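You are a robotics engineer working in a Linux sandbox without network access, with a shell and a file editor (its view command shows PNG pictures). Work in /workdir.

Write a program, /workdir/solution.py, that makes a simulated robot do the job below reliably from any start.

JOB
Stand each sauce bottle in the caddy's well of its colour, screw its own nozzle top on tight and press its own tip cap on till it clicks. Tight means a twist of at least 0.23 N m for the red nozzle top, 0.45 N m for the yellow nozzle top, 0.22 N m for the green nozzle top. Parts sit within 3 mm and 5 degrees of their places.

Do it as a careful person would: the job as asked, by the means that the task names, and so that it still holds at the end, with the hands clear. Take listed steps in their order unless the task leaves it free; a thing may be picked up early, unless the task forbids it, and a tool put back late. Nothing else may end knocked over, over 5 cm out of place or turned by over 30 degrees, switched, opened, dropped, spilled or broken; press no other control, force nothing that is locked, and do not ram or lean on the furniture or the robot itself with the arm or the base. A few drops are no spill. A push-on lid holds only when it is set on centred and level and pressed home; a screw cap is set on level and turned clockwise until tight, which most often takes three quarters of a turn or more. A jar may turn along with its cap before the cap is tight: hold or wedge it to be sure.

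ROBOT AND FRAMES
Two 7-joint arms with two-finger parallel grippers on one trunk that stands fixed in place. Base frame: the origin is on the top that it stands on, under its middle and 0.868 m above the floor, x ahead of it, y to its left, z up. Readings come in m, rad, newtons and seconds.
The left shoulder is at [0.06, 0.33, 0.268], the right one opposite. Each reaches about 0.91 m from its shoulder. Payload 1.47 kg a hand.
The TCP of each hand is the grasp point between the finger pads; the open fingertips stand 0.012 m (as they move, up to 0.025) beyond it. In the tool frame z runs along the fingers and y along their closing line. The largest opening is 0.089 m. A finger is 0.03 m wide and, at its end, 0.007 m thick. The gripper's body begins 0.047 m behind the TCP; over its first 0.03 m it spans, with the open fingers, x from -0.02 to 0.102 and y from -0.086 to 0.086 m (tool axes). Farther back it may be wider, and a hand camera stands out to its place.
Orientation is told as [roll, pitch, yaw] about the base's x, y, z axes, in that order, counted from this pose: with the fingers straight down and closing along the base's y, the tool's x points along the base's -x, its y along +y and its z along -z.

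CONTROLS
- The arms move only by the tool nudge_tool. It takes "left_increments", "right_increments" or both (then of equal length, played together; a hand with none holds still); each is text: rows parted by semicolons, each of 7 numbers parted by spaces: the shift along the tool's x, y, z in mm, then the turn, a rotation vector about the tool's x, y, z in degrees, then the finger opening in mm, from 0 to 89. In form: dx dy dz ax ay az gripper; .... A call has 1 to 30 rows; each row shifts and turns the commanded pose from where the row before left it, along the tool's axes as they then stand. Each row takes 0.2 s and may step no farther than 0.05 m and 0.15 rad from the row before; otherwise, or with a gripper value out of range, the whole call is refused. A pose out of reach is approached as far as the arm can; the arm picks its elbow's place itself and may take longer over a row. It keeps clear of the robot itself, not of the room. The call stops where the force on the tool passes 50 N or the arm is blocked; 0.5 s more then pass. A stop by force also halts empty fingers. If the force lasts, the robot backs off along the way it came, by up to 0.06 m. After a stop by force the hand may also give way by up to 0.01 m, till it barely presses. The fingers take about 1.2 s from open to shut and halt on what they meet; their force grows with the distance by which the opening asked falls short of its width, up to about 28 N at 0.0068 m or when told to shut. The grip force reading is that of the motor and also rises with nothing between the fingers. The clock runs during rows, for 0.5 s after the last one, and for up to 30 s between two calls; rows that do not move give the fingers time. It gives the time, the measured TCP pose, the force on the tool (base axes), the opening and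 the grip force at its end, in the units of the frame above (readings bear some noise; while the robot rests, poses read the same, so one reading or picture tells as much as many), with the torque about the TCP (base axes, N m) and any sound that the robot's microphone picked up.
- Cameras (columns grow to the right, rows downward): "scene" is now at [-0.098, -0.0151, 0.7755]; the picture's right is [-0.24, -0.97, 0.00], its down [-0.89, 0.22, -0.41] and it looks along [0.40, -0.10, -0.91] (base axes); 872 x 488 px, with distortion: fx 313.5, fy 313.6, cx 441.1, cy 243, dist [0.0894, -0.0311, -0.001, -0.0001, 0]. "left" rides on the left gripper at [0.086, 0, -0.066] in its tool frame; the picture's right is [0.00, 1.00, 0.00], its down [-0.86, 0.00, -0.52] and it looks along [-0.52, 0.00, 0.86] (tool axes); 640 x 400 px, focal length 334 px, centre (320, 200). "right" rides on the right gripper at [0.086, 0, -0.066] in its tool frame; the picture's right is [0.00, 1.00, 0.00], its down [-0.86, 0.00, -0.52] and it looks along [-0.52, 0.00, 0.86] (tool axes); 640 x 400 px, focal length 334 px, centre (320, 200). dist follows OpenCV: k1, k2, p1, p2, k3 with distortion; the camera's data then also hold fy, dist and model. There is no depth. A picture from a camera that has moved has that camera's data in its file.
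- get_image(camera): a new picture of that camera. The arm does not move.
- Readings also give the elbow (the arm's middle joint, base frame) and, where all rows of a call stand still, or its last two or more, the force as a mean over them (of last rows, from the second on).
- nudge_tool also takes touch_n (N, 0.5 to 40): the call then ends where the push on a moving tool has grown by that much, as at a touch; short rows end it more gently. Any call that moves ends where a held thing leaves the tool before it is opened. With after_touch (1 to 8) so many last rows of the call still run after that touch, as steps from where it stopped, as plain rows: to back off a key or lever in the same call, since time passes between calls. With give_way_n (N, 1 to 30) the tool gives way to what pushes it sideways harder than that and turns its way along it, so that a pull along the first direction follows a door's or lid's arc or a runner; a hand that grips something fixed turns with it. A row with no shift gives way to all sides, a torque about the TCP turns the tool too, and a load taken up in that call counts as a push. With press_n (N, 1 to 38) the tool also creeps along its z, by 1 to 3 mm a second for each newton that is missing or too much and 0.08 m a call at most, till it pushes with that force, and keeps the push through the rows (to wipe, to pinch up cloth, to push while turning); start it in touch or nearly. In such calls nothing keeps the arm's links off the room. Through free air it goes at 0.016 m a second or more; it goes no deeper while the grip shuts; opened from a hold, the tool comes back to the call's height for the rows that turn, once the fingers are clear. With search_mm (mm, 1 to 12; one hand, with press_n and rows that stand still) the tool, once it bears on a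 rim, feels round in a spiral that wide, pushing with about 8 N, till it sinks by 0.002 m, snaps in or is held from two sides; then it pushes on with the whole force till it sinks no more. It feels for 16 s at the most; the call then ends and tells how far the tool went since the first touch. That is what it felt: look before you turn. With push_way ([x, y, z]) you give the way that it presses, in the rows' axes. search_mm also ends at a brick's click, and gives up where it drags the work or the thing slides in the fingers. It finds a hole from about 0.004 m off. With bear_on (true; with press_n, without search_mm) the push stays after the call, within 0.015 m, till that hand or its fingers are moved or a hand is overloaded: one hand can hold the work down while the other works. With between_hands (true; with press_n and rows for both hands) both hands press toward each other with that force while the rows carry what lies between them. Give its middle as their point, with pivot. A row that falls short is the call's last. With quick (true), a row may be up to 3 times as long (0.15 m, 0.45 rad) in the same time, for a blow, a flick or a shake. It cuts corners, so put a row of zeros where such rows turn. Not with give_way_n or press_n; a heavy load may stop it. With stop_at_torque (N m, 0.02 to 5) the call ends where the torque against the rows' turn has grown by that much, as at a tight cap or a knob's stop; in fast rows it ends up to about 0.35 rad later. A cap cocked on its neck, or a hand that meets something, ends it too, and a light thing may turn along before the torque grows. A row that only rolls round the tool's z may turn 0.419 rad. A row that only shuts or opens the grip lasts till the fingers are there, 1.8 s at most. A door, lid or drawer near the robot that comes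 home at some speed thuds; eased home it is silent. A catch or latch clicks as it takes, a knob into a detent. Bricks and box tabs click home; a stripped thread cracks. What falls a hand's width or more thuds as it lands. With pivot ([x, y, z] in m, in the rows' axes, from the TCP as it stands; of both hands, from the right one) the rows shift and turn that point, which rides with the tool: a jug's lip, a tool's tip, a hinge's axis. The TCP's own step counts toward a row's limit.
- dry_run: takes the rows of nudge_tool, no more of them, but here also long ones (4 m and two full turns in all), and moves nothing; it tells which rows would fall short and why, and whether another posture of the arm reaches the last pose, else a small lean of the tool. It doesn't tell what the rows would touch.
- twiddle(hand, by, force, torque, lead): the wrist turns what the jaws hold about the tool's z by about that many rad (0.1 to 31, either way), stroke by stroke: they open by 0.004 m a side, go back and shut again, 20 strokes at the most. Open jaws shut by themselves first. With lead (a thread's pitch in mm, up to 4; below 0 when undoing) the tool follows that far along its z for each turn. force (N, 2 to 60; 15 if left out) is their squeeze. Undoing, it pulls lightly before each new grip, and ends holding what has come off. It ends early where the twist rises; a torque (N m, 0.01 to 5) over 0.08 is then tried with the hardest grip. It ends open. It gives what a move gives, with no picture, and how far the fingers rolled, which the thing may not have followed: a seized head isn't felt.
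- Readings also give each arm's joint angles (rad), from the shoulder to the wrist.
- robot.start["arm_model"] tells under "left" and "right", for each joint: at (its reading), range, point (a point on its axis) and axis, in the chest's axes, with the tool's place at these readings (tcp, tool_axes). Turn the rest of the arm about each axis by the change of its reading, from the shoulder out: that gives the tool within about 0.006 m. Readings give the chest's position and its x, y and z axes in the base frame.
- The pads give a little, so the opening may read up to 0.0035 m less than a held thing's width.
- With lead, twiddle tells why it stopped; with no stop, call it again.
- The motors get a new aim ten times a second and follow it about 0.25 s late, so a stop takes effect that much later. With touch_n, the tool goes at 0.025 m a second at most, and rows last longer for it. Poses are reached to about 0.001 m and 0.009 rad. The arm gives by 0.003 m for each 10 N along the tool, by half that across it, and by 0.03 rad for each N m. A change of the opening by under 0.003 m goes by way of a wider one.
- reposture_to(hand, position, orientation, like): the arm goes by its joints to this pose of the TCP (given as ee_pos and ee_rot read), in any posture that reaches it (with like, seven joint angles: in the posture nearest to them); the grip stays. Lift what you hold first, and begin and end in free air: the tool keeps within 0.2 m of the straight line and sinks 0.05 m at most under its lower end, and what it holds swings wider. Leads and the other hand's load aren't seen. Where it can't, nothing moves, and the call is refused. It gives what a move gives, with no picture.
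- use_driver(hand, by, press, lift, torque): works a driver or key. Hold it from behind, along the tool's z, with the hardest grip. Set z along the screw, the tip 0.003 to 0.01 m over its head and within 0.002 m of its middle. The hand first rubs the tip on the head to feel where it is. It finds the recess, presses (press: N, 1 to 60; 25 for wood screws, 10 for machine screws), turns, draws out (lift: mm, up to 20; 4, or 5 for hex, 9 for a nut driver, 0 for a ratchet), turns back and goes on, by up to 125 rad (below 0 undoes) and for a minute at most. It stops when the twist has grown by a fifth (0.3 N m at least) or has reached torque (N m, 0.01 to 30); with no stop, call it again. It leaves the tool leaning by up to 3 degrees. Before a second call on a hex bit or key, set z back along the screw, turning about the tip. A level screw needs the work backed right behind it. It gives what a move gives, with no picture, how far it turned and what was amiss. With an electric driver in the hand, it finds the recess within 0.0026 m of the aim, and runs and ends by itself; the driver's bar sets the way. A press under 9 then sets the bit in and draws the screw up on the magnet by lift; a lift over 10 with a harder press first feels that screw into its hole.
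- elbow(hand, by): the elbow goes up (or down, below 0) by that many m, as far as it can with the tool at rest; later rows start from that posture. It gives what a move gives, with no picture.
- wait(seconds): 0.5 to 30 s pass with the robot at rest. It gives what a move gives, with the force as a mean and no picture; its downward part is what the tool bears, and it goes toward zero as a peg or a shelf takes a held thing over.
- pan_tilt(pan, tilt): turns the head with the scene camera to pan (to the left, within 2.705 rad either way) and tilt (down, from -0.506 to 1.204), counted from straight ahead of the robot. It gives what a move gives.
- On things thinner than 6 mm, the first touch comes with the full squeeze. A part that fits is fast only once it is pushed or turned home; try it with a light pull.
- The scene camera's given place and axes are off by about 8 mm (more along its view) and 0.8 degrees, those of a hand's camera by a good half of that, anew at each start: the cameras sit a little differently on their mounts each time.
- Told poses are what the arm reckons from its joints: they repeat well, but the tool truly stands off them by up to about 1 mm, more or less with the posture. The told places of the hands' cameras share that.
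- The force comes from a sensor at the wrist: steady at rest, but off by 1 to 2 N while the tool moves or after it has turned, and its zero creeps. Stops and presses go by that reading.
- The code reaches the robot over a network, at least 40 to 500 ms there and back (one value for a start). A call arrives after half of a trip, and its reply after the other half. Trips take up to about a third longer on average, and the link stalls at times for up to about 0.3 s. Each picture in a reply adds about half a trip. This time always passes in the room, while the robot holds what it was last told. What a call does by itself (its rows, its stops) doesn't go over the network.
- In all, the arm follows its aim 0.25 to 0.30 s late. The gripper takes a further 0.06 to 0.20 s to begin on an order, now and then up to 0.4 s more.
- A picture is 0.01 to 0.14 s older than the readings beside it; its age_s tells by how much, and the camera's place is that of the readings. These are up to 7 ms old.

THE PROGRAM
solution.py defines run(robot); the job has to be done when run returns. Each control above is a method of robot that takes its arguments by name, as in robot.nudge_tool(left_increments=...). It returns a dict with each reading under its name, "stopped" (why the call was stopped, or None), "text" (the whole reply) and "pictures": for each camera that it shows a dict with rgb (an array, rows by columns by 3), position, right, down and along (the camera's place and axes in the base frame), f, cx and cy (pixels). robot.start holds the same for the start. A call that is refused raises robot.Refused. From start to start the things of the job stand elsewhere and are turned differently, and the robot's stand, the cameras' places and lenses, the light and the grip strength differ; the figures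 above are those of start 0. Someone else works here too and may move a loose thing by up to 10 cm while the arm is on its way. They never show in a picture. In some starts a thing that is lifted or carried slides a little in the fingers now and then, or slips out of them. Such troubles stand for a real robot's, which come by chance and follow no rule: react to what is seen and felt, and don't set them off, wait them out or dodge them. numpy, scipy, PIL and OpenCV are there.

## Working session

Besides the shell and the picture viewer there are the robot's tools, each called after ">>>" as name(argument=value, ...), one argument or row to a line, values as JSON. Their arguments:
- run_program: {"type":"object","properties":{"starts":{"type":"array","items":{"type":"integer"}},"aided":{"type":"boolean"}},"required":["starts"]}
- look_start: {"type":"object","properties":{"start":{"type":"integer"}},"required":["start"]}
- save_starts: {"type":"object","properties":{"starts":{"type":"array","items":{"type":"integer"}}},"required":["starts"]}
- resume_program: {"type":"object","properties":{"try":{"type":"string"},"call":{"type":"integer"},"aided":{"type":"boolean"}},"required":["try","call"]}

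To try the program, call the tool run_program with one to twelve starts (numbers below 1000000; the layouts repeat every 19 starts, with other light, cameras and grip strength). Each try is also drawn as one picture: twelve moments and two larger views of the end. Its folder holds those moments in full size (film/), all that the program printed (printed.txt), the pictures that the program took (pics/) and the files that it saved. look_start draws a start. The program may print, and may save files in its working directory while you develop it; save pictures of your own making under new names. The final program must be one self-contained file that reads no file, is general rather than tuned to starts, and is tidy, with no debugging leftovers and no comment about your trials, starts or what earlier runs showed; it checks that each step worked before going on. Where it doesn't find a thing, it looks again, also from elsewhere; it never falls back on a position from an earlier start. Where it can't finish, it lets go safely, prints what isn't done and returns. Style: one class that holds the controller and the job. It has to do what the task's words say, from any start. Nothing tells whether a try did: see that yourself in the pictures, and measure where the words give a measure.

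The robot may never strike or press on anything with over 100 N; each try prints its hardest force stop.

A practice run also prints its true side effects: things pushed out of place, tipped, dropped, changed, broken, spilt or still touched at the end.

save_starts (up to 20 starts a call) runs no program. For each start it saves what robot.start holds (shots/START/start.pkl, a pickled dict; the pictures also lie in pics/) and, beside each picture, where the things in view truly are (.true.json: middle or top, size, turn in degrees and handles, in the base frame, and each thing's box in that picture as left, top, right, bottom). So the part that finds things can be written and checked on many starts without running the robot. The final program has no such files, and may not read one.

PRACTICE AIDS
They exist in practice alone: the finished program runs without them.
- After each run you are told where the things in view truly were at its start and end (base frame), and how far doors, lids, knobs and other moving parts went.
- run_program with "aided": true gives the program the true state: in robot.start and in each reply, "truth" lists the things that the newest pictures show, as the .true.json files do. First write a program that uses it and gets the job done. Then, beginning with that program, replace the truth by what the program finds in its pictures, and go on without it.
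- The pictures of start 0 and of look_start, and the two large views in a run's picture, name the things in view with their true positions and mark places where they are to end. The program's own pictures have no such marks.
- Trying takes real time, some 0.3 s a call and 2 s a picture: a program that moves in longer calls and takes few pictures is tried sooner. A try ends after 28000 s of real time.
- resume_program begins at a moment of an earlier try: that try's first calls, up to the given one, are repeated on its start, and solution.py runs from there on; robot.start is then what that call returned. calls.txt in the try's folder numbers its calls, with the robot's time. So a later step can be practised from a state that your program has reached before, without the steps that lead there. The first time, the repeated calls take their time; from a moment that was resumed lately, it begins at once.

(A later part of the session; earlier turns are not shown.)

```bash
cd /workdir && sed -n 1,520p src/job.py
```

```text
"""Stands each sauce bottle in its well, screws its nozzle top on and presses its tip cap on."""
from types import SimpleNamespace as Record

import cv2
import numpy as np
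from scipy.ndimage import distance_transform_edt, map_coordinates
from scipy.optimize import differential_evolution
from scipy.sparse.csgraph import dijkstra
from scipy.spatial.distance import cdist
from scipy.spatial.transform import Rotation

# The job. Lengths are in metres, except in the tables marked mm.
TIGHT = {"red": 0.23, "yellow": 0.45, "green": 0.22}
NAMES = {"bottle": "sauce bottle", "top": "nozzle top", "cap": "tip cap"}
OUTLINES = {  # (radius, height) in mm from the foot up; all parts are turned shapes
    "bottle": [(24.5, 0), (26, 2), (26, 115), (17.8, 127), (17.8, 145)],
    "top": [(21.2, 0), (21, 16.7), (20.6, 17.9), (8.8, 17.9), (6.4, 34), (3.7, 34), (3.7, 45), (2.4, 50)],
    "cap": [(8, 0), (8, 20.2)]}
RIMS = {"bottle": (1,), "top": (0, 1, 4), "cap": (0, 1)}  # the corners of each outline that show as edges
PINCH = {"bottle": 0.100, "top": 0.009, "cap": 0.010}  # where the pads go, above the foot
FALLEN_PINCH = {"bottle": 0.100, "top": 0.018, "cap": 0.012}
FALLEN_TILTS = {"bottle": [np.pi / 2], "top": [np.pi / 2, 2.09], "cap": [np.pi / 2]}  # how each can lie
# The leans of the hand between which a part can be stood up, and the tilt from which it rights itself.
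STANDING = {"bottle": (-0.9, 1.4, 0.0), "top": (-0.6, 1.1, 0.5), "cap": (-0.6, 1.1, 0.25)}
SEAT = {"bottle": 0.007, "top": 0.137, "cap": 0.171}  # height of each foot once it is home
PERCH = {"bottle": 0.007, "top": 0.145, "cap": 0.175}  # and when it sits there loosely
THREAD_PITCH = 0.003
CADDY_HEIGHT = 0.052
CADDY_RIM = np.array([0.047, 0.040])  # how far it reaches past its wells, along and across
RING_RADIUS, RING_HALF_WIDTH = 0.0316, 0.003
BOARD_HEIGHT = 0.012
CUTLERY_HEIGHT = 0.045  # it lies well inside the board's edge, so only the fingers may come lower there
PATIENCE = 5000  # seconds after which a step that fails is not tried again
TRANSIT_HEIGHT = 0.165  # on its way the hand stays above anything that stands on the table

# Colours: hue range in degrees, least saturation, and the weights that measure their strength.
COLOURS = {"red": (-18, 18, 0.35, (1, -0.5, -0.5)),
           "yellow": (38.5, 62, 0.55, (0.5, 0.5, -1)),
           "green": (90, 165, 0.22, (-0.5, 1, -0.5))}
EDGE_LOSS = 0.5  # pixels by which blur shrinks a coloured outline
FAINT_EDGE = 0.02  # an edge of this slope counts half as much as a strong one
SHAPE_CELL, SHAPE_MARGIN = 0.0005, 0.03
MAP_CORNER, MAP_CELL, MAP_SIZE = np.array([-0.2, -1.0]), 0.002, (500, 1000)

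# The robot, as capsules (ends and radius in mm): its camera pole in the base frame, and the links
# of the right arm from its shoulder with all joints at zero. The left arm is their mirror image.
POLE = [((0, 0, 0), (0, 0, 30), 50), ((0, 0, 100), (-157, 0, 720), 20), ((-90, 0, 85), (50, 0, 85), 30)]
LINKS = [
    [((0, 0, -268), (0, 0, -255), 60), ((0, 0, -225), (0, 0, -215), 66), ((0, 0, -190), (0, 0, -120), 56)],
    [((0, 0, -110), (0, 0, 0), 48), ((0, -5, 0), (0, 30, 0), 52)],
    [((0, 75, 0), (0, 75, 110), 48), ((0, 70, 115), (0, 0, 125), 48), ((0, 0, 120), (0, 0, 190), 48)],
    [((0, 0, 190), (52, 15, 293), 47), ((52, 15, 293), (52, -60, 293), 48)],
    [((52, -65, 293), (-25, -55, 380), 38), ((-25, -50, 385), (-25, 0, 390), 42)],
    [((-25, 0, 390), (-25, 0, 500), 40), ((-25, 0, 500), (-25, -55, 560), 33),
     ((-25, -60, 560), (-25, -60, 635), 37)],
    [((-25, 0, 635), (-101, 0, 630), 43), ((-101, 0, 620), (-101, 0, 710), 40)]]
PALM = [((0, -27, -72), (0, 27, -72), 25), ((0, -14, -108), (0, 14, -108), 37),
        ((0, -24, -150), (0, 24, -150), 42), ((-38, 0, -82), (-38, 0, -102), 17),
        ((93, -5, -76), (93, 5, -76), 21), ((72, 0, -93), (50, 0, -110), 14)]
FINGER_BALL = 0.0135  # the balls that stand for the fingers are smaller than this, all others larger
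SELF_MARGIN = 0.014  # the controller keeps this much more room round the open gripper, and half of it at the camera
FULL_OPENING = 0.089
HOLD_OPENING, TURN_OPENING = 0.074, 0.056  # round a bottle in its well, and round the top on it
YAWS = np.linspace(-np.pi, np.pi, 24, endpoint=False)
FAN = np.linspace(-1, 1, 5)
STATIONS = [(0, 0.33), (-0.8, 0.38), (0.8, 0.38), (-1.3, 0.45), (1.5, 0.42)]  # outward angle and reach of lookouts
LEANS = (0, -0.6, -0.45, -0.3, -0.2, 0.2, 0.35, 0.5, 0.65, 0.8, 1.0)
EASY = 2.8  # the highest effort of a way down that still counts as easy
HANDS = ("left", "right")
UP = np.array([0.0, 0.0, 1.0])
DOWNWARD = np.diag([-1.0, 1.0, -1.0])


def pose(position, rotation):
    """Homogeneous transform(s) from position(s) and rotation matrix or matrices."""
    out = np.zeros(np.broadcast_shapes(np.shape(position)[:-1], np.shape(rotation)[:-2]) + (4, 4))
    out[..., :3, :3], out[..., :3, 3], out[..., 3, 3] = rotation, position, 1
    return out


def shifted(poses, by):
    return pose(poses[..., :3, 3] + by, poses[..., :3, :3])


def moved(poses, points):
    return points @ np.swapaxes(poses[..., :3, :3], -1, -2) + poses[..., None, :3, 3]


def spin(vector):
    return Rotation.from_rotvec(vector).as_matrix()


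def facing(yaw, lean=0.0):
    """Tool orientation(s) with a level closing line; a positive lean raises the hand's camera."""
    return Rotation.from_euler("ZY", np.stack(np.broadcast_arrays(yaw, lean), -1)).as_matrix() @ DOWNWARD


def bearing(vector):
    return np.arctan2(vector[..., 1], vector[..., 0])


def wrapped(angle):
    return (angle + np.pi) % (2 * np.pi) - np.pi


def length(vectors):
    return np.linalg.norm(vectors, axis=-1)


def balls_of(capsules):
    """Fills capsules (mm) with balls: rows of x, y, z and radius (m)."""
    return np.vstack([np.linspace((*a, r), (*b, r), 2 + int(length(np.subtract(a, b)) / r / 0.9))
                      for a, b, r in capsules]) / 1000


def fingertip(opening):
    """How far the fingertips stand beyond the TCP."""
    return np.interp(opening, [0.017, 0.043, 0.052, 0.07, FULL_OPENING], [0.025, 0.0236, 0.0223, 0.0183, 0.012])


def heading(tool):
    """The yaw of a tool whose closing line is level."""
    return bearing(tool[:2, 1]) - np.pi / 2


def pitch(axis):
    """The lean at which the hand holds an axis, given in the tool frame, upright."""
    return np.arctan2(axis[0], -axis[2])


def adjust(residuals, spreads, scales):
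    """Robust least squares for small corrections. Spreads say how large each may be expected to be;
    one round is run for each of the scales, beyond which a residual counts as an outlier."""
    spreads = np.asarray(spreads, float)
    x = np.zeros(len(spreads))
    for scale in scales:
        values = residuals(x)
        slopes = np.stack([residuals(x + step) - values for step in np.diag(spreads * 0.02)], 1) / 0.02
        weighted = slopes.T / (1 + (values / scale) ** 2) ** 2 / 4
        x -= spreads * np.linalg.solve(weighted @ slopes + np.eye(len(x)), weighted @ values + x / spreads)
    return x


class SauceBottleJob:
    """Controller and job. A step that goes wrong raises RuntimeError and is then tried anew."""

    def __init__(self, robot):
        self.robot = robot
        self.now = robot.start
        self.failures = (RuntimeError, robot.Refused)
        self.random = np.random.default_rng(0)
        self.arms = {hand: self.model_arm(hand) for hand in HANDS}
        self.shapes = {kind: self.model_shape(kind) for kind in OUTLINES}
        self.keep_out = self.hand_balls(FULL_OPENING)
        self.keep_out[:, 3] += SELF_MARGIN * np.where(self.keep_out[:, 0] < 0.045, 1, 0.5)
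        self.opening = dict.fromkeys(HANDS, FULL_OPENING)
        self.load = dict.fromkeys(HANDS)
        self.trail = {hand: [self.joints(hand)] for hand in HANDS}  # the postures that each arm has travelled to
        self.mounts = {}  # measured corrections of the cameras' told places
        # A part's stage goes from "loose" over "held" and "set" to "home".
        self.parts = {(kind, colour): Record(kind=kind, colour=colour, stage="loose", foot=None, axis=UP,
                                             error=1.0, score=0.0, sure=False, lost_at=None, view=None)
                      for colour in COLOURS for kind in OUTLINES}
        self.clicked = False
        self.wells = {}
        self.board = np.zeros(MAP_SIZE, bool)
        self.board_distance = np.ones(MAP_SIZE)
        self.main, self.helper = "right", "left"

    # ---------------------------------------------------------------- readings and kinematics

    def tool(self, hand):
        return pose(self.now[hand + "_ee_pos"],
                    Rotation.from_euler("xyz", self.now[hand + "_ee_rot"]).as_matrix() @ DOWNWARD)

    def joints(self, hand):
        return np.array(self.now[hand + "_joint angles"], float)

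    def width(self, hand):
        return self.now[hand + "_width"]

    def model_arm(self, hand):
        model = self.now["arm_model"][hand]
        chest = pose(self.now["chest position"], np.transpose(self.now["chest axes"]))
        points = moved(chest, np.array(model["point"]))
        axes = np.array(model["axis"]) @ chest[:3, :3].T
        axes /= length(axes)[:, None]
        twists = np.zeros((7, 4, 4))
        twists[:, :3, :3] = np.cross(np.eye(3), axes[:, None])
        twists[:, :3, 3] = np.cross(points, axes)
        limits = np.array(model["range"], float)
        limits[3, 1], limits[5] = 3.1, np.clip(limits[5], -1.5, 2.2)  # farther, the arm folds onto itself
        arm = Record(at=np.array(model["at"]), points=points, axes=axes, twists=twists, limits=limits,
                     shoulder=points[0], side=np.sign(points[0, 1]),
                     tool=chest @ pose(model["tcp"], np.transpose(model["tool_axes"])))
        arm.balls = [balls_of(link) * (1, -arm.side, 1, 1) for link in LINKS]
        for balls, frame in zip(arm.balls, self.frames(arm, np.zeros((1, 7)))[0]):
            balls[:, :3] = moved(np.linalg.inv(frame), balls[:, :3] + arm.shoulder)
        return arm

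    @staticmethod
    def frames(arm, q):
        """For each posture, how the base and the seven links have moved from the model's posture."""
        angles = (q - arm.at)[..., None, None]
        turns = np.eye(4) + np.sin(angles) * arm.twists + (1 - np.cos(angles)) * (arm.twists @ arm.twists)
        frames = [np.tile(np.eye(4), (len(q), 1, 1))]
        for joint in range(7):
            frames.append(frames[-1] @ turns[:, joint])
        return np.stack(frames, 1)

    def tool_at(self, hand, q):
        arm = self.arms[hand]
        return self.frames(arm, np.atleast_2d(q))[:, 7] @ arm.tool

    def solve(self, hand, goals, q, rounds, ease=0):
        """Inverse kinematics from the postures q on; the first `ease` rounds also shun joint limits."""
        arm = self.arms[hand]
        low, high = arm.limits.T
        for count in range(rounds):
            frames = self.frames(arm, q)
            tools = frames[:, 7] @ arm.tool
            axes = (frames[:, :7, :3, :3] @ arm.axes[..., None])[..., 0]
            points = moved(frames[:, :7], arm.points[:, None])[:, :, 0]
            turn = Rotation.from_matrix(goals[:, :3, :3] @ tools[:, :3, :3].transpose(0, 2, 1)).as_rotvec()
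            error = np.hstack([goals[:, :3, 3] - tools[:, :3, 3], 0.3 * turn])
            slopes = np.dstack([np.cross(axes, tools[:, None, :3, 3] - points), 0.3 * axes])
            push = (np.clip(q, low + 0.4, high - 0.4) - q) * (count < ease) * (0, 1, 0, 2, 0, 1, 0)
            rest = error - (push[:, None] @ slopes)[:, 0]
            gram = slopes.transpose(0, 2, 1) @ slopes + 1e-4 * np.eye(6)
            step = push + (slopes @ np.linalg.solve(gram, rest[..., None]))[..., 0]
            q = q + step / np.maximum(1, np.abs(step).max(1) / 0.4)[:, None]
            q[:, 1::2] = np.clip(q[:, 1::2], low[1::2], high[1::2])
        return q, length(error) < 0.001

    # ---------------------------------------------------------------- clearance

    def hand_balls(self, opening, load=None):
        """The gripper, and what it carries, in the tool frame."""
        half, tip = 500 * opening, 1000 * fingertip(opening)
        capsules = list(PALM)
        for side in (-1, 1):
            for out, back, reach, radius in ((4, 6, 10, 5.5), (5, 17, 10, 6), (6, 29, 9, 7), (9, 44, 7, 9),
                                             (18, 60, 4, 12), (30, 75, 4, 13)):
                capsules.append(((-reach, side * (half + out), tip - back),
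                                 (reach, side * (half + out), tip - back), radius))
        if load:
            shape = self.shapes[load.part.kind]
            ends = [1000 * (load.foot + h * load.axis) for h in (shape.radius, shape.height - shape.radius)]
            capsules.append((*ends, 1000 * shape.radius))
        return balls_of(capsules)

    def body(self, hand, q, gripper):
        """Centres (for each posture), radii and link numbers of the balls that stand for an arm."""
        arm = self.arms[hand]
        frames = self.frames(arm, q)
        frames[:, 7] = frames[:, 7] @ arm.tool
        groups = arm.balls + [gripper]
        centres = np.hstack([moved(frames[:, link], balls[:, :3]) for link, balls in enumerate(groups)])
        return centres, np.vstack(groups)[:, 3], np.repeat(np.arange(8), [len(balls) for balls in groups])

    def clearance(self, hand, q, gripper, floor=0.0, skip=(), other=None):
        """The least gap between the arm and anything else for each posture; negative if there is none.
        `other` is a posture to assume for the other arm."""
        if len(q) > 200:
            return np.hstack([self.clearance(hand, some, gripper, floor, skip, other)
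                              for some in np.array_split(q, 1 + len(q) // 200)])
        centres, radii, links = self.body(hand, q, np.vstack([gripper, self.keep_out]))
        root, far = links <= 2, links >= 5
        squares = (centres[:, far] ** 2).sum(2)[..., None] + (centres[:, root] ** 2).sum(2)[:, None]
        apart = np.sqrt(np.maximum(squares - 2 * centres[:, far] @ centres[:, root].transpose(0, 2, 1), 0))
        own = (apart - radii[root] - radii[far, None]).min((1, 2)) - 0.005

        moving = np.flatnonzero(links >= 2)[:-len(self.keep_out)]
        centres, links = centres[:, moving], links[moving]
        radii = radii[moving] + np.where(links == 7, 0, 0.008)
        mate = HANDS[hand == "left"]
        mate_q = self.joints(mate) if other is None else other
        mate_centres, mate_radii, _ = self.body(mate, mate_q[None], self.hand_balls(self.width(mate)))
        fixed = np.vstack([np.c_[mate_centres[0], mate_radii], balls_of(POLE)])
        gaps = (cdist(centres.reshape(-1, 3), fixed[:, :3]) - fixed[:, 3]).min(1).reshape(len(q), -1) - 0.004
        board_heights = np.where(radii < FINGER_BALL, BOARD_HEIGHT, CUTLERY_HEIGHT)
        over_board = np.hypot(self.on_map(self.board_distance, centres), np.maximum(centres[..., 2] - board_heights, 0))
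        gaps = np.min([gaps, over_board, self.distance_to_things(centres, skip)], 0)
        gaps = np.minimum((gaps - radii).min(1), own)

        lowest = np.where(links == 7, floor, max(floor - 0.02, 0.02)) + radii
        astray = (centres[..., 2] < lowest) | (np.abs(centres[..., 0] - 0.13) > 0.52)
        return np.where(astray.any(1), -1, gaps)

    def distance_to_things(self, points, skip=()):
        """How far points are from the caddy and the parts."""
        gaps = np.hypot(self.caddy_distance(points), np.maximum(points[..., 2] - CADDY_HEIGHT, 0))
        for part in self.parts.values():
            if part.foot is not None and not any(part is skipped for skipped in skip):
                shape = self.shapes[part.kind]
                offsets = points - self.middle(part)
                along = offsets @ part.axis
                across = length(offsets - along[..., None] * part.axis)
                beyond = np.maximum([across - shape.radius, np.abs(along) - shape.height / 2], 0)
                gaps = np.minimum(gaps, np.hypot(*beyond) - min(part.error, 0.01))
        return gaps

    def middle(self, part):
        return part.foot + part.axis * self.shapes[part.kind].height / 2

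    def caddy_distance(self, points):
        if len(self.wells) < len(COLOURS):
            return np.ones(points.shape[:-1])
        wells = np.array(list(self.wells.values()))
        sides = np.linalg.svd(wells - wells.mean(0))[2]
        reach = np.abs((wells - wells.mean(0)) @ sides.T).max(0) + CADDY_RIM
        return length(np.maximum(np.abs((points[..., :2] - wells.mean(0)) @ sides.T) - reach, 0))

    @staticmethod
    def on_map(grid, points):
        cells = np.clip((points[..., :2] - MAP_CORNER) / MAP_CELL + 0.5, 0, np.subtract(MAP_SIZE, 1)).astype(int)
        return grid[cells[..., 0], cells[..., 1]]

    def ground(self, point):
        """The height of what a thing rests on at this place: the table or the board."""
        return BOARD_HEIGHT * (self.on_map(self.board_distance, point) == 0)

    # ---------------------------------------------------------------- planning

    def hovering(self, goals, gripper, level):
        """The goals raised until the hand and its load are above the given level."""
        lowest = (moved(goals, gripper[:, :3])[..., 2] - gripper[:, 3]).min(-1)
        return shifted(goals, np.maximum(level - lowest, 0)[..., None] * UP)

    def descents(self, hand, goals, opening, level=TRANSIT_HEIGHT + 0.02, skip=(), other=None, swing=0.0):
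        """Ways to go straight down to any of the goals from above the level, the best first.
        With `swing`, the hand must be free to turn that far clockwise at the goal."""
        arm, here = self.arms[hand], self.joints(hand)
        low, high = arm.limits.T
        seeds = 6
        goals = np.repeat(goals, seeds, 0)
        q = np.tile([0, -0.2, 0, 2.1, 0, 1.2, 0], (len(goals), 1)).astype(float)
        q[:, 0] = bearing(goals[:, :3, 3] - arm.shoulder) * arm.axes[0, 2]
        noise = self.random.normal(size=q.shape) * (0.8, 0.4, 0.8, 0.3, 1.3, 0.6, 1.5)
        noise[0::seeds] = 0
        q += noise
        q[1::seeds] = here
        q, reached = self.solve(hand, goals, q, 40, ease=30)
        q[:, 0::2] = wrapped(q[:, 0::2])
        goals, path = goals[reached], q[reached][:, None]
        if not len(goals):
            return []

        gripper, loaded = self.hand_balls(opening), self.hand_balls(opening, self.load[hand])
        hovers = self.hovering(goals, loaded, level)
        valid = np.ones(len(goals), bool)
        for share in (0.15, 0.3, 0.5, 0.75, 1):
            q, reached = self.solve(hand, goals + share * (hovers - goals), path[:, -1], 6)
            valid &= reached
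            path = np.hstack([path, q[:, None]])
        clockwise = np.eye(7)[6] * np.sign(arm.axes[6] @ arm.tool[:3, 2])
        path = np.hstack([path[:, :1] + clockwise * turn for turn in np.arange(swing, 0, -0.2)] + [path])
        slack = np.minimum(path - low, high - path).min(1)
        valid &= slack.min(1) > 0.04
        goals, hovers, path, slack = goals[valid], hovers[valid], path[valid], slack[valid]
        if not len(goals):
            return []

        gaps = self.clearance(hand, path.reshape(-1, 7), gripper, 0, skip, other).reshape(len(path), -1).min(1)
        gaps = np.minimum(gaps, self.clearance(hand, path[:, -1], loaded, TRANSIT_HEIGHT, (), other))
        # Effort grows with tight gaps, joints near their limits, a twisted arm and fast-turning joints.
        efforts = (0.03 / np.clip(gaps + 0.004, 0.004, 0.04)
                   + 4 * (np.maximum(0.35 - slack, 0) * (1, 1, 1, 2, 1, 1, 1)).sum(1)
                   + 0.15 * (path[:, -1, [2, 4]] ** 2).sum(1)
                   + 0.4 * np.abs(path[:, -1] - path[:, -6])[:, 0::2].sum(1))
        costs = efforts + (0.3 if self.load[hand] else 0.12) * length((path[:, -1] - here) * (1, 1, 1, 1, 1, 1, 0.6))
        return [Record(goal=goals[i], hover=hovers[i], q=path[i, -1], low_q=path[i, -6], opening=opening, swing=swing,
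                       effort=efforts[i], cost=costs[i]) for i in np.argsort(costs) if gaps[i] > 0.001]

    def route(self, hand, goal):
        """Postures that lead to the goal posture along straight lines in joint space, or None."""
        start, load = self.joints(hand), self.load[hand]
        gripper = self.hand_balls(self.width(hand), load)
        ends = np.array([start, goal])
        at_ends = self.clearance(hand, ends, gripper).min()
        needed = min(0.02, at_ends - 0.3 * abs(at_ends) - 0.002)

        def allowed(q):
            free = self.clearance(hand, q, gripper, TRANSIT_HEIGHT) > needed
            if load and load.part.kind == "bottle":
                heights = self.tool_at(hand, np.vstack([ends, q]))[:, 2, :3] @ load.axis
                free &= np.arccos(heights[2:].clip(-1, 1)) < np.arccos(heights[:2].min().clip(-1, 1)) + 0.6
            return free

        def open_between(a, b):
            return allowed(np.linspace(a, b, 3 + int(np.abs(b - a) @ (25, 25, 20, 20, 12, 12, 6)))).all()

        def way_through(nodes):
            nodes = np.vstack([ends, nodes[allowed(nodes)][:150]])
            weights, passed = cdist(nodes, nodes) + 0.3, set()
            for _ in range(160):
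                following = dijkstra(weights, indices=1, return_predecessors=True)[1]
                if following[0] < 0:
                    break
                path = [0]
                while path[-1] != 1:
                    path.append(following[path[-1]])
                for a, b in zip(path, path[1:]):
                    if (a, b) not in passed and not open_between(nodes[a], nodes[b]):
                        weights[a, b] = weights[b, a] = np.inf
                        break
                    passed.add((a, b))
                else:
                    return list(nodes[path[1:]])
            return None

        def scattered(spread):
            nodes = self.random.permutation(np.linspace(start, goal, 500))
            nodes += self.random.normal(size=nodes.shape) * self.random.uniform(0.05, spread, (len(nodes), 1))
            return np.clip(nodes, *(self.arms[hand].limits + (0.1, -0.1)).T)

        if open_between(start, goal):
            return [goal]
        return way_through(scattered(0.6)) or way_through(np.array(self.trail[hand][-10:])) or way_through(scattered(1.2))

    # ---------------------------------------------------------------- moves

    def command(self, control, **arguments):
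        """Calls a control, keeps its readings, and returns why it stopped early, if it did."""
        self.now = getattr(self.robot, control)(**arguments)
        sounds = self.now["text"].partition("heard:")[2]
        self.clicked |= "snap" in sounds or "click" in sounds
        stopped = self.now["stopped"]
        for hand, load in self.load.items():
            if load and self.width(hand) < load.width - 0.004:
                self.heed_slip(hand)
        return stopped

    def heed_slip(self, hand):
        """The fingers have closed farther: their load is gone, or it now hangs by a narrower place."""
        load = self.load[hand]
        self.now = self.robot.wait(seconds=1)
        if self.width(hand) < 0.003:
            self.load[hand] = None
            self.lose(load.part, self.tool(hand)[:3, 3])
            raise RuntimeError(f"the {self.name(load.part)} slipped out")
        load.foot = load.foot - self.tool(hand)[2, :3] * self.shapes[load.part.kind].height / 2
        load.width, load.firm = self.width(hand), False
        raise RuntimeError(f"the {self.name(load.part)} slid in the fingers")

    @staticmethod
    def row(step, opening):
        values = np.r_[np.multiply(step[:3], 1000), np.degrees(step[3:]), 1000 * opening]
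        return " ".join(f"{value:.3f}" for value in values)

    def nudge(self, hand, steps, **options):
        """Plays steps. Each is a shift (m) and a turn (rad) in the tool frame, or just a new opening."""
        rows = []
        for step in steps:
            if np.isscalar(step):
                self.opening[hand], step = step, np.zeros(6)
            rows.append(self.row(step, self.opening[hand]))
        for first in range(0, len(rows), 30):
            stopped = self.command("nudge_tool", **{hand + "_increments": "; ".join(rows[first:first + 30])}, **options)
            if stopped:
                return stopped
        return None

    def grip(self, hand, opening):
        if opening != self.opening[hand]:
            self.nudge(hand, [opening])

    def glide(self, hand, goal, step=0.03, touch=None):
        """Goes straight to a pose. With `touch` (N) it ends at a touch, and tells whether it did."""
        here = self.tool(hand)
        shift = (goal[:3, 3] - here[:3, 3]) @ here[:3, :3]
        turn = Rotation.from_matrix(here[:3, :3].T @ goal[:3, :3]).as_rotvec()
        count = int(max(length(shift) / step, length(turn) / 0.13)) + 1
        steps = [np.r_[shift @ spin(turn * i / count), turn] / count for i in range(count)]
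        if touch:
            return bool(self.nudge(hand, steps, touch_n=touch))
        stopped = self.nudge(hand, steps + [np.zeros(6)])
        if stopped:
            raise RuntimeError(stopped)
        return False

    def shift(self, hand, by, **options):
        return self.glide(hand, shifted(self.tool(hand), by), **options)

    def settle(self, hand, goal):
        """Goes to a pose and corrects until the foot of the load, or else the TCP, is exactly in place."""
        point = self.load[hand].foot[None] if self.load[hand] else np.zeros((1, 3))

        def error():
            return (moved(goal, point) - moved(self.tool(hand), point))[0]

        if length(error()) > 0.002 or np.abs(goal - self.tool(hand)).max() > 0.015:
            self.glide(hand, goal)
        for _ in range(3):
            if length(error() * (1, 1, 0.5)) > 0.0008:
                self.shift(hand, 0.7 * error())
        if length(error()) > 0.0025:
            raise RuntimeError("the arm fell short of its aim")

    def approach(self, hand, goal, step=0.005):
        """Feels its way to a pose and settles there."""
        if self.glide(hand, goal, step, touch=5) and length(self.tool(hand)[:3, 3] - goal[:3, 3]) > 0.004:
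            raise RuntimeError(f"the {hand} hand met something on its way down")
        self.settle(hand, goal)

    def rise(self, hand, level=TRANSIT_HEIGHT + 0.02):
        """Lifts the hand straight up until it and its load are above the level."""
        gripper = self.hand_balls(self.width(hand), self.load[hand])
        for _ in range(3):
            goal = self.hovering(self.tool(hand), gripper, level)
            if goal[2, 3] - self.tool(hand)[2, 3] < 0.008:
                return
            self.glide(hand, goal)
        if self.hovering(self.tool(hand), gripper, TRANSIT_HEIGHT)[2, 3] > self.tool(hand)[2, 3]:
            self.reposture(hand, self.trail[hand][-1])

    def reposture(self, hand, goal, splits=3):
        """Goes straight to a posture by the joints; a step that is refused is done in halves."""
        tool = self.tool_at(hand, goal)[0]
        angles = Rotation.from_matrix(tool[:3, :3] @ DOWNWARD).as_euler("xyz")
```

```bash
cd /workdir && sed -n 520,1060p src/job.py
```

```text
        angles = Rotation.from_matrix(tool[:3, :3] @ DOWNWARD).as_euler("xyz")
        try:
            stopped = self.command("reposture_to", hand=hand, position=tool[:3, 3].tolist(),
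                                   orientation=angles.tolist(), like=goal.tolist())
        except self.robot.Refused:
            if not splits:
                raise
            for q in ((self.joints(hand) + goal) / 2, goal):
                self.reposture(hand, q, splits - 1)
        else:
            if stopped:
                raise RuntimeError(stopped)

    def travel(self, hand, goal):
        """Takes the arm to a posture, above everything on the table."""
        self.rise(hand)
        route = self.route(hand, goal)
        if route is None:
            raise RuntimeError(f"no free way for the {hand} arm")
        for stop in route:
            start = self.joints(hand)
            count = int((np.abs(stop - start) / (1.2, 0.8, 1.2, 1, 1.2, 1.2, 2.5)).max()) + 1
            for q in np.linspace(start, stop, count + 1)[1:]:
                self.reposture(hand, q)
            self.trail[hand].append(stop)

    def in_reach(self, hand, way):
        """Asks the robot whether it can follow a way down from where it hovers, and back."""
        here = self.tool(hand)
        down, turn = np.r_[(way.goal[:3, 3] - here[:3, 3]) @ here[:3, :3], 0, 0, 0], way.swing * np.eye(6)[5]
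        rows = "; ".join(self.row(step, way.opening) for step in (down, turn, -turn, -down))
        return "fall short" not in self.robot.dry_run(**{hand + "_increments": rows})["text"]

    def hover(self, hand, ways):
        """Goes to the upper end of the best of the ways down that can be followed, and returns that way."""
        load, failure, tried = self.load[hand], "there is no room for the hand", []
        for way in ways:
            if len(tried) < 5 and all(np.abs(way.q - q).max() > 0.5 for q in tried):
                tried.append(way.q)
                try:
                    if np.abs(way.q - self.joints(hand)).max() > 0.02:
                        self.travel(hand, way.q)
                    if self.in_reach(hand, way):
                        return way
                except self.failures as trouble:
                    if self.load[hand] is not load:
                        raise
                    failure = str(trouble)
        raise RuntimeError(failure)

    def park(self, hand):
        """Takes an empty hand up and out to its own side."""
        arm = self.arms[hand]
        azimuth = 1.1 * arm.side
        goal = pose(arm.shoulder + (0.4 * np.cos(azimuth), 0.4 * np.sin(azimuth), 0.08), facing(azimuth + np.pi))
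        if length(goal[:3, 3] - self.tool(hand)[:3, 3]) > 0.05:
            seed = np.array([[azimuth * arm.axes[0, 2], -0.2, 0, 2.1, 0, 1.2, 0]])
            self.travel(hand, self.solve(hand, goal[None], seed, 30)[0][0])

    # ---------------------------------------------------------------- pictures

    def snap(self, camera):
        self.command("wait", seconds=0.5)
        return self.digest(camera, self.robot.get_image(camera=camera)["pictures"][camera])

    def digest(self, camera, picture):
        """Turns a picture into a view: its camera, its colour masks and their edges."""
        lens = np.array([[picture["f"], 0, picture["cx"] - 0.5],
                         [0, picture.get("fy", picture["f"]), picture["cy"] - 0.5], [0, 0, 1]])
        image = picture["rgb"].astype(np.float32) / 255
        if "dist" in picture:
            image = cv2.undistort(image, lens, np.array(picture["dist"], float))
        image = cv2.GaussianBlur(image, (0, 0), 0.7)
        for tolerance in (0.3, 0.12):  # white balance on what is nearly grey
            pixels = image[::4, ::4].reshape(-1, 3)
            value = pixels.max(1)
            grey = pixels[(np.ptp(pixels, axis=1) < tolerance * value) & (value > 0.25) & (value < 0.95)]
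            if len(grey) > 200:
                image = image / np.median(grey / grey.mean(1, keepdims=True), 0)
        hue, saturation, value = cv2.split(cv2.cvtColor(image, cv2.COLOR_RGB2HSV))
        hue = np.where(hue > 270, hue - 360, hue)
        axes = Rotation.from_matrix(np.c_[picture["right"], picture["down"], picture["along"]]).as_matrix()
        view = Record(camera=camera, lens=lens, told=pose(picture["position"], axes), size=hue.shape,
                      masks={}, edges={}, edge_distance={}, brightness=value, grain=self.grain(image),
                      wood=((hue > 22) & (hue < 39) & (saturation > 0.25) & (saturation < 0.6)).astype(np.uint8))
        for colour, (low, high, least, weights) in COLOURS.items():
            mask = ((hue > low) & (hue < high) & (saturation > least) & (saturation * value > 0.05)).astype(np.uint8)
            edges = self.edges(mask, image @ np.float32(weights))
            blank = np.ones(view.size, np.uint8)
            blank[tuple(np.rint(edges[:, ::-1]).astype(int).T)] = 0
            view.masks[colour], view.edges[colour] = mask, edges
            view.edge_distance[colour] = cv2.distanceTransform(blank, cv2.DIST_L2, 3)
        return view

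    @staticmethod
    def grain(image):
        """Two maps that tell for each pixel how clear an edge lies there and, as twice its angle, which way."""
        down, right = np.gradient(cv2.GaussianBlur(np.sqrt(image), (0, 0), 0.6), axis=(0, 1))
        parts = np.array([right ** 2 - down ** 2, 2 * right * down]).sum(3)
        strength = np.sqrt(np.hypot(*parts))
        peak = cv2.dilate(strength, np.ones((5, 5))) + 1e-6
        return parts / peak / (peak + FAINT_EDGE)

    @staticmethod
    def edges(mask, strength):
        """The mask's outline to a fraction of a pixel: where the colour's strength is halfway down."""
        contours = [c[:, 0] for c in cv2.findContours(mask, cv2.RETR_LIST, cv2.CHAIN_APPROX_NONE)[0] if len(c) > 10]
        points = np.vstack(contours + [np.zeros((0, 2), int)])
        points = points[((points > 3) & (points < np.subtract(mask.shape[::-1], 4))).all(1)]
        slopes = np.dstack(np.gradient(cv2.GaussianBlur(mask.astype(np.float32), (0, 0), 1.5))[::-1])
        outward = -slopes[points[:, 1], points[:, 0]]
        outward /= length(outward)[:, None] + 1e-9
        samples = points[:, None] + np.arange(-2.75, 3.5, 0.5)[:, None] * outward[:, None]
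        profiles = map_coordinates(strength, [samples[..., 1], samples[..., 0]], order=1)
        inside, outside = profiles[:, :3].max(1), profiles[:, -3:].min(1)
        shares = (profiles - outside[:, None]) / np.maximum(inside - outside, 1e-3)[:, None]
        offsets = shares.clip(0, 1).sum(1) / 2 - 3
        return (points + offsets[:, None] * outward)[(inside - outside > 0.04) & (np.abs(offsets) < 2.5)]

    def eye(self, view):
        return view.told @ self.mounts.get(view.camera, np.eye(4))

    def project(self, view, points):
        """Pixels of points, and whether each lies in the picture."""
        eye = self.eye(view)
        local = (points - eye[:3, 3]) @ eye[:3, :3] @ view.lens.T
        pixels = local[..., :2] / np.maximum(local[..., 2:], 0.01)
        inside = ((pixels > 4) & (pixels < np.subtract(view.size[::-1], 5))).all(-1)
        return pixels, inside & (local[..., 2] > 0.01)

    def rays(self, view, pixels, eye=None):
        eye = self.eye(view) if eye is None else eye
        rays = np.c_[pixels, np.ones(len(pixels))] @ np.linalg.inv(view.lens).T @ eye[:3, :3].T
        return eye[:3, 3], rays / length(rays)[:, None]

    def on_level(self, view, pixels, height, eye=None):
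        """Where pixels lie on a level plane."""
        origin, rays = self.rays(view, pixels, eye)
        return origin + rays * ((height - origin[2]) / np.minimum(rays[:, 2:], -1e-3))

    def overhead(self, view, mask, height):
        """A mask as a map of a level plane, as far as the view of it is steep."""
        cells = np.dstack(np.indices(MAP_SIZE)) * MAP_CELL + MAP_CORNER
        pixels, inside = self.project(view, np.dstack([cells, np.full(MAP_SIZE, height)]))
        steep = length(cells - view.told[:2, 3]) < 1.3 * (view.told[2, 3] - height)
        return cv2.remap(mask.astype(np.float32), pixels.astype(np.float32), None, cv2.INTER_LINEAR) * (inside & steep)

    def uncertainty(self, view, point):
        """How far off a place that is taken from this view may be."""
        distance = length(point - view.told[:3, 3])
        if view.camera in self.mounts:
            return 0.006 * distance ** 2 / max(view.told[2, 3] - point[2], 0.05)
        return 0.008 + 0.016 * distance if view.camera == "scene" else 0.005 + 0.012 * distance

    # ---------------------------------------------------------------- finding the parts

    @staticmethod
    def model_shape(kind):
        """A part's sizes, and a table of signed distances from it by radius and height."""
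        outline = np.array(OUTLINES[kind]) / 1000
        radius, height = outline.max(0)
        polygon = np.float32(np.vstack([outline, outline[::-1] * (-1, 1)]) * 1000)
        table = [[-cv2.pointPolygonTest(polygon, (1000 * r, 1000 * h), True) / 1000
                  for h in np.arange(-SHAPE_MARGIN, height + SHAPE_MARGIN, SHAPE_CELL)]
                 for r in np.arange(0, radius + SHAPE_MARGIN, SHAPE_CELL)]
        return Record(outline=outline, rims=outline[list(RIMS[kind])], radius=radius, height=height, table=np.array(table))

    def circles(self, part):
        """Points round the part at each corner of its outline."""
        across = np.linalg.svd(part.axis[None])[2][1:]
        outline = self.shapes[part.kind].outline
        ring = np.c_[np.cos(YAWS), np.sin(YAWS)] @ across
        return part.foot + outline[:, 1, None, None] * part.axis + outline[:, 0, None, None] * ring

    def silhouette(self, view, parts):
        mask = np.zeros(view.size, np.uint8)
        for part in parts:
            pixels = self.project(view, self.circles(part))[0].clip(-3000, 3000)
            for pair in zip(pixels, pixels[1:]):
                cv2.fillConvexPoly(mask, cv2.convexHull(np.int32(16 * np.vstack(pair))), 1, shift=4)
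        return mask

    def in_view(self, view, part):
        return self.project(view, self.circles(part))[1].mean()

    def should_show(self, view, part):
        """Whether a part lies in the picture with nothing standing before it."""
        line_of_sight = np.linspace(self.middle(part), view.told[:3, 3], 60)
        return self.in_view(view, part) > 0.6 and self.distance_to_things(line_of_sight, [part]).min() > 0.004

    def agreement(self, view, parts):
        """From 0 to 1, how well the picture bears out these parts of one colour, as far as it takes them in."""
        mask, colour = self.silhouette(view, parts), parts[0].colour
        outline = (mask - cv2.erode(mask, np.ones((3, 3))))[5:-5, 5:-5] > 0
        if outline.sum() < 12:
            return 0.0
        along_edges = (view.edge_distance[colour][5:-5, 5:-5][outline] < 2.2).mean()
        filled = (cv2.dilate(view.masks[colour], np.ones((3, 3)))[mask > 0]).mean()
        return min(along_edges, filled / 0.9)

    def misses(self, part, origin, rays):
        """The angle by which each ray passes the part; negative where it cuts through it."""
        shape = self.shapes[part.kind]
        depths = rays @ (self.middle(part) - origin)
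        span = shape.height / 2 + shape.radius
        for _ in range(3):
            tried = depths[:, None] + np.linspace(-span, span, 21)
            offsets = origin - part.foot + tried[..., None] * rays[:, None]
            along = offsets @ part.axis
            across = np.sqrt(np.maximum((offsets ** 2).sum(2) - along ** 2, 0))
            gaps = map_coordinates(shape.table, np.array([across, along + SHAPE_MARGIN]) / SHAPE_CELL,
                                   order=1, mode="nearest")
            depths = tried[np.arange(len(rays)), gaps.argmin(1)]
            span /= 10
        return gaps.min(1) / np.maximum(depths, 0.02)

    def fit(self, parts, views, motions):
        """Copies of parts of one colour, moved so that their joint outline lies on the edges in the views.
        Each motion is a shift and a turn about the foot, of the size to expect, for all parts or for each."""
        motions = np.broadcast_to(np.reshape(motions, (len(motions), -1, 6)), (len(motions), len(parts), 6))

        def displaced(x):
            return [Record(kind=part.kind, colour=part.colour, foot=part.foot + step[:3], axis=spin(step[3:]) @ part.axis)
                    for part, step in zip(parts, np.tensordot(x, motions, 1))]

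        def offsets(some, view, pixels):
            origin, rays = self.rays(view, pixels)
            return view.lens[0, 0] * np.min([self.misses(part, origin, rays) for part in some], 0) + EDGE_LOSS

        chosen, widest = [], 3.0
        for view in views:
            gate = 3 + view.lens[0, 0] * length(motions[..., :3]).max() / length(parts[-1].foot - view.told[:3, 3])
            mask, pixels = self.silhouette(view, parts), view.edges[parts[0].colour]
            apart = cv2.distanceTransform(mask, cv2.DIST_L2, 3) + cv2.distanceTransform(1 - mask, cv2.DIST_L2, 3)
            pixels = pixels[apart[tuple(np.rint(pixels[:, ::-1]).astype(int).T)] < 1.5 * gate]
            if len(pixels) >= 10:
                chosen.append((view, pixels[::1 + len(pixels) // 250]))
                widest = max(widest, gate)
        if not chosen:
            return displaced(np.zeros(len(motions)))
        return displaced(adjust(lambda x: np.hstack([offsets(displaced(x), *pair) for pair in chosen]),
                                np.ones(len(motions)), np.r_[np.geomspace(widest, 1, 7), 1, 1]))

    def guesses(self, view, part, blob):
        """The likeliest ways for the part to rest on the table and make this blob. Once lost, it may have fallen."""
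        shape, pixels = self.shapes[part.kind], np.argwhere(blob)[:, ::-1]
        centre, guesses = pixels.mean(0, keepdims=True), []
        tilts = [] if part.lost_at is None else FALLEN_TILTS[part.kind]
        for axis in [UP] + [facing(yaw, tilt) @ -UP for tilt in tilts for yaw in YAWS[::2]]:
            middle = 0.4 * shape.height * axis
            height = middle[2] - (shape.outline @ (-length(axis[:2]), axis[2])).min()
            height += self.ground(self.on_level(view, centre, height + BOARD_HEIGHT / 2)[0])
            guess = Record(kind=part.kind, colour=part.colour, axis=axis, foot=self.on_level(view, centre, height)[0] - middle)
            if min(length(guess.foot - arm.shoulder) for arm in self.arms.values()) > 0.9:
                break
            for _ in range(2):
                drawn = np.argwhere(self.silhouette(view, [guess]))[:, ::-1]
                if not 0.45 < len(pixels) / (len(drawn) + 1) < 1.6:
                    break
                guess.foot = guess.foot + np.subtract(*self.on_level(view, np.vstack([centre, drawn.mean(0)]), height))
            else:
                if self.caddy_distance(guess.foot + middle) > 0:
                    guesses.append(guess)
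< truncated lines 264-284 >
...ss

    def hollow(self, view, cap):
        """Whether the upper end of a standing cap shows its hole."""
        upper = cap.foot + self.shapes["cap"].height * UP * (cap.axis[2] > 0)
        pixels = self.project(view, upper + np.multiply.outer((0.002, 0.0068), facing(YAWS)[:, :, 0]))[0]
        inner, outer = map_coordinates(view.brightness, [pixels[..., 1], pixels[..., 0]], order=1).mean(1)
        return inner < 0.75 * outer

    def sight(self, view, part):
        """Looks for a loose part in a view and takes its place from there where that is the better one.
        Tells whether it was seen."""
        seen = []
        if part.foot is not None and self.in_view(view, part) > 0.3:
            seen = [guess for guess in [self.refine(view, part)] if guess.score > 0.5]
        if not seen or seen[0].score < 0.75 or (part.lost_at is not None and not part.sure):
            _, labels, sizes, _ = cv2.connectedComponentsWithStats(view.masks[part.colour])
            for label in 1 + np.flatnonzero(sizes[1:, cv2.CC_STAT_AREA] > 20):
                for guess in self.guesses(view, part, labels == label):
                    guess = self.refine(view, guess)
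                    guess.score = min(guess.score, self.overlap(view, guess, labels == label) + 0.15)
                    if guess.score > 0.8 and (part.foot is None or length(guess.foot - part.foot) < 0.2
                                              or (not part.sure and guess.score > part.score)):
                        seen.append(guess)
        if not seen:
            return False
        found = max(seen, key=lambda guess: guess.score + (0.3 * self.agreement(part.view, [guess]) if part.view else 0))
        error = self.uncertainty(view, found.foot) / found.score ** 2
        if part.kind == "cap" and part.lost_at is not None:  # its outline does not tell one end from the other
            way_up = part.axis
            if abs(found.axis[2]) > 0.9 and length(found.foot - view.told[:3, 3]) < 0.4:
                way_up = -UP if self.hollow(view, found) else UP
            if found.axis @ way_up < -0.3:
                found.foot, found.axis = found.foot + self.shapes["cap"].height * found.axis, -found.axis
        part.sure = (part.foot is not None and length(found.foot - part.foot) < 2 * (error + part.error)
                     and found.axis @ part.axis > 0.97)
        if not part.sure or error < 1.3 * part.error:
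            part.foot, part.axis, part.error, part.score, part.view = found.foot, found.axis, error, found.score, view
        return True

    @staticmethod
    def lose(part, place):
        part.stage, part.foot, part.lost_at, part.sure, part.view = "loose", None, place, False, None

    def notice(self, view):
        """Takes from a view what it shows of the wells, the board and the loose parts; returns those parts."""
        if self.main not in self.mounts:
            self.wells.update(self.rings(view))
        elif view.camera == self.main:
            wood = np.uint8(self.overhead(view, view.wood, 0.006) > 0.5)
            self.board |= cv2.morphologyEx(wood, cv2.MORPH_OPEN, np.ones((12, 12))) > 0
            if self.board.any():
                filled = cv2.morphologyEx(np.uint8(self.board), cv2.MORPH_CLOSE, np.ones((41, 41)))
                self.board_distance = distance_transform_edt(1 - filled) * MAP_CELL
        too_small = "cap" if view.camera == "scene" else None
        return [part for part in self.parts.values()
                if part.stage == "loose" and part.kind != too_small and self.sight(view, part)]

    def creases(self, part, eye):
        """Points on the rims and flanks of a part that are seen from a place, and the way each edge runs."""
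        shape = self.shapes[part.kind]
        rise = (eye - part.foot) @ part.axis
        front = eye - part.foot - rise * part.axis
        distance = length(front)
        frame = np.array([front / distance, np.cross(part.axis, front / distance), part.axis])
        edges = []  # rows of radius, angle and height, and their changes along the edge
        for radius, height in shape.rims:
            edges += [(radius, angle, height, 0, 1, 0) for angle in np.arange(-np.pi, np.pi, 0.001 / radius)]
        for low, high in zip(shape.outline, shape.outline[1:]):
            widening, climb = high - low
            for radius, height in np.linspace(low, high, int(length(high - low) / 0.001) + 2)[1:-1]:
                cosine = (radius + widening / (climb + 1e-9) * (rise - height)) / distance
                if abs(cosine) < 1:
                    edges += [(radius, side * np.arccos(cosine), height, widening, 0, climb) for side in (-1, 1)]
        radius, angle, height, outward, around, upward = np.transpose(edges)
        cos, sin = np.cos(angle), np.sin(angle)
        points = np.c_[radius * cos, radius * sin, height]
        ways = np.c_[outward * cos - around * sin, outward * sin + around * cos, upward]
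        sights = points + np.linspace(0.01, 0.4, 20)[:, None, None] * ((distance, 0, rise) - points)
        gaps = map_coordinates(shape.table, np.array([length(sights[..., :2]), sights[..., 2] + SHAPE_MARGIN]) / SHAPE_CELL,
                               order=1, mode="nearest")
        seen = gaps.min(0) > -0.0003
        return part.foot + points[seen] @ frame, (ways / length(ways)[:, None])[seen] @ frame

    def contrast(self, view, points, ways):
        """From 0 to 1, how clearly the picture shows an edge through each point that runs the given way."""
        pixels, inside = self.project(view, points)
        along = self.project(view, points + 0.0005 * ways)[0] - pixels
        angles = 2 * bearing(along)
        cos, sin = (map_coordinates(part, [pixels[..., 1], pixels[..., 0]], order=1) for part in view.grain)
        return -(cos * np.cos(angles) + sin * np.sin(angles)) * inside

    def gauge(self, hand, view):
        """Measures how the load lies between the fingers now: it may have slid or turned there."""
        load, tool = self.load[hand], self.tool(hand)
        pad = np.array([0, 0, 0.01])
        spread = np.array([0.005, 0.001, 0.006, 0.12])  # shifts along the tool's axes, turn about the closing line
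        lie = Record(kind=load.part.kind, foot=load.foot, axis=load.axis)
        points, ways = self.creases(lie, (self.eye(view)[:3, 3] - tool[:3, 3]) @ tool[:3, :3])
        inside = self.project(view, moved(tool, points))[1]
        points, ways = points[inside], ways[inside]
        if len(points) < 30:
            return 0.0

        def motions(slides):
            turns = spin(slides[:, 3:] * spread[3] * (0, 1, 0))
            return pose(slides[:, :3] * spread[:3] + pad - turns @ pad, turns)

        def costs(slides, count):
            poses, few = tool @ motions(slides.T), slice(None, None, 1 + len(points) // count)
            contrasts = self.contrast(view, moved(poses, points[few]), ways[few] @ poses[:, :3, :3].transpose(0, 2, 1))
            doubt = 0.05 * np.sqrt(length(slides[[0, 2]].T)) + 0.06 * np.sqrt(np.abs(slides[3]))
            return doubt - contrasts.mean(1)

        trials = self.random.normal(size=(9000, 4)).clip(-3, 3)
        trials[:500] *= (0.1, 1, 0.1, 0.1)
        trials[:3000, 3] *= 0.02
        rough = np.hstack([costs(some.T, 70) for some in np.array_split(trials, 18)])
        best = differential_evolution(costs, [(-3.5, 3.5)] * 4, args=(250,), strategy="randtobest1bin", maxiter=70, tol=0,
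                                      init=trials[np.argsort(rough)[:100]], recombination=0.95,
                                      polish=False, vectorized=True, updating="deferred", seed=0)
        motion = motions(best.x[None])[0]
        load.foot, load.axis = moved(motion, load.foot[None])[0] * (1, 0, 1), motion[:3, :3] @ load.axis
        return -best.fun

    # ---------------------------------------------------------------- finding the caddy

    def rings(self, view):
        """The centres of the wells' coloured rings that a view shows."""
        radii = np.hypot(*np.mgrid[-21:22, -21:22]) * MAP_CELL
        bands = [np.abs(radii - RING_RADIUS - apart) < MAP_CELL for apart in (0, -0.007, 0.007)]
        kernel = np.float32(sum(sign * band / band.sum() for sign, band in zip((1, -1, -1), bands)))
        found = {}
        for colour, mask in view.masks.items():
            match = cv2.filter2D(self.overhead(view, mask, CADDY_HEIGHT), -1, kernel)
            if match.max() > 0.5:
                found[colour] = MAP_CORNER + MAP_CELL * np.array(np.unravel_index(match.argmax(), MAP_SIZE))
        return found

    def ring_offsets(self, view, pixels, centre, eye=None):
        """How far pixels lie from the nearer edge of a ring, in pixels."""
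        points = self.on_level(view, pixels, CADDY_HEIGHT, eye)
        apart = np.abs(length(points[:, :2] - centre) - RING_RADIUS) - RING_HALF_WIDTH
        return apart * view.lens[0, 0] / length(points - view.told[:3, 3])

    def ring_pixels(self, view, colour, centre):
        pixels = view.edges[colour]
        return pixels[np.abs(length(self.on_level(view, pixels, CADDY_HEIGHT)[:, :2] - centre) - RING_RADIUS) < 0.007]

    def calibrate(self, views):
        """Finds the wells and the main camera's true mount together, from views from several sides."""
        sightings = [(view, colour, centre) for view in views for colour, centre in self.rings(view).items()]
        centres = [[centre for _, seen, centre in sightings if seen == colour] for colour in COLOURS]
        if min(map(len, centres)) < 2 or len(sightings) < 7:
            raise RuntimeError("the wells were not seen from enough sides")
        wells = np.array([np.mean(some, 0) for some in centres])
        edges = [(view, self.ring_pixels(view, colour, centre), list(COLOURS).index(colour))
                 for view, colour, centre in sightings]

        def offsets(x):
            return np.hstack([self.ring_offsets(view, pixels, (wells + x[6:].reshape(3, 2))[index],
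                                                view.told @ pose(x[:3], spin(x[3:6]))) for view, pixels, index in edges])

        x = adjust(offsets, [0.005] * 3 + [0.01] * 3 + [0.005] * 6, np.geomspace(12, 0.7, 25))
        if np.median(np.abs(offsets(x))) > 0.7:
            raise RuntimeError("the views of the wells disagree")
        self.mounts[self.main] = pose(x[:3], spin(x[3:6]))
        self.wells = dict(zip(COLOURS, wells + x[6:].reshape(3, 2)))

    def track_caddy(self, views):
        """Follows the caddy, with all that stands in it, if it has moved."""
        def carried(points, x):
            return (points - middle) @ spin(x[2] * UP)[:2, :2].T + middle + x[:2]

        def carry(x):
            self.wells = {colour: carried(centre, x) for colour, centre in self.wells.items()}
            for part in self.parts.values():
                if part.stage in ("set", "home"):
                    part.foot = np.r_[carried(part.foot[:2], x), part.foot[2]]

        pairs = np.array([(self.wells[colour], centre) for colour, centre in max(map(self.rings, views), key=len).items()])
        if len(pairs) >= 2:
            middle, spans = pairs[:, 0].mean(0), pairs[-1] - pairs[0]
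            if np.ptp(length(spans)) < 0.005 and length(pairs[:, 1] - pairs[:, 0]).max() > 0.004:
                carry(np.r_[pairs[:, 1].mean(0) - middle, wrapped(bearing(spans[1]) - bearing(spans[0]))])
        middle = np.mean(list(self.wells.values()), 0)
        edges = [(view, self.ring_pixels(view, colour, centre), centre)
                 for view in views for colour, centre in self.wells.items()]

        def offsets(x):
            return np.hstack([self.ring_offsets(view, pixels, carried(centre, x)) for view, pixels, centre in edges])

        x = adjust(offsets, (0.002, 0.002, 0.01), np.geomspace(4, 0.7, 8))
        if (np.abs(offsets(x)) < 1).sum() < 120:
            raise RuntimeError("the caddy is not where it was")
        carry(x)

    def stack(self, colour):
        """The parts that stand in a well, from the bottom up."""
        return [part for part in self.parts.values() if part.colour == colour and part.stage in ("set", "home")]

    def measure(self, colour, views):
        """Measures a well and what stands in it. The uppermost part may sit higher or lower than thought."""
        self.track_caddy(views)
        stack = self.stack(colour)
        if stack:
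            motions = np.zeros((4, len(stack), 6))
            motions[:3, :, :3] = np.diag([0.003, 0.003, 0.001])[:, None]
            motions[3, -1, 2] = 0.004 * (len(stack) > 1)
            fitted = self.fit(stack, views, motions)
            if max(self.agreement(view, fitted) for view in views) < 0.35:
                raise RuntimeError(f"the {self.name(stack[-1])} is not seen in its place")
            for part, seen in zip(stack, fitted):
                part.foot = seen.foot - UP * (fitted[0].foot[2] - SEAT["bottle"])

    # ---------------------------------------------------------------- looking round

    def view_from(self, hand, goals):
        """A view from the best of these tool poses."""
        self.park(HANDS[hand == "left"])
        self.hover(hand, self.descents(hand, goals, self.width(hand)))
        return self.snap(hand)

    def look_at(self, point):
        """Looks at a place on the table from above, with the hand turned another way than it is now."""
        for hand in sorted(HANDS, key=lambda hand: length(self.arms[hand].shoulder - point) - 0.3 * (hand == self.main)):
            rotations = facing(heading(self.tool(hand)) + self.random.uniform(1.3, 2 * np.pi - 1.3, 8))
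            try:
                self.notice(self.view_from(hand, pose(point * (1, 1, 0) + 0.25 * UP + 0.06 * rotations[:, :, 0], rotations)))
                return
            except self.failures:
                continue

    def search(self, done):
        """Looks over the table from one place after another until `done` says so."""
        if not done():
            self.notice(self.snap("scene"))
        for turn in (np.pi, np.pi / 2, -np.pi / 2):
            for angle, reach in STATIONS:
                for hand in (self.main, self.helper):
                    if done():
                        return True
                    arm = self.arms[hand]
                    azimuth = angle * arm.side
                    position = arm.shoulder + (reach * np.cos(azimuth), reach * np.sin(azimuth), 0.03)
                    try:
                        self.notice(self.view_from(hand, pose(position, facing(azimuth + turn + 0.3 * FAN))))
                    except self.failures:
                        continue
        return done()

    def find(self, part):
        """Looks for a loose part until two views agree on it: first where it was, then all over the table."""
        for attempt in range(8):
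            if part.sure:
                return
            if part.foot is None and (part.lost_at is None or attempt >= 3):
                if not self.search(lambda: part.foot is not None):
```

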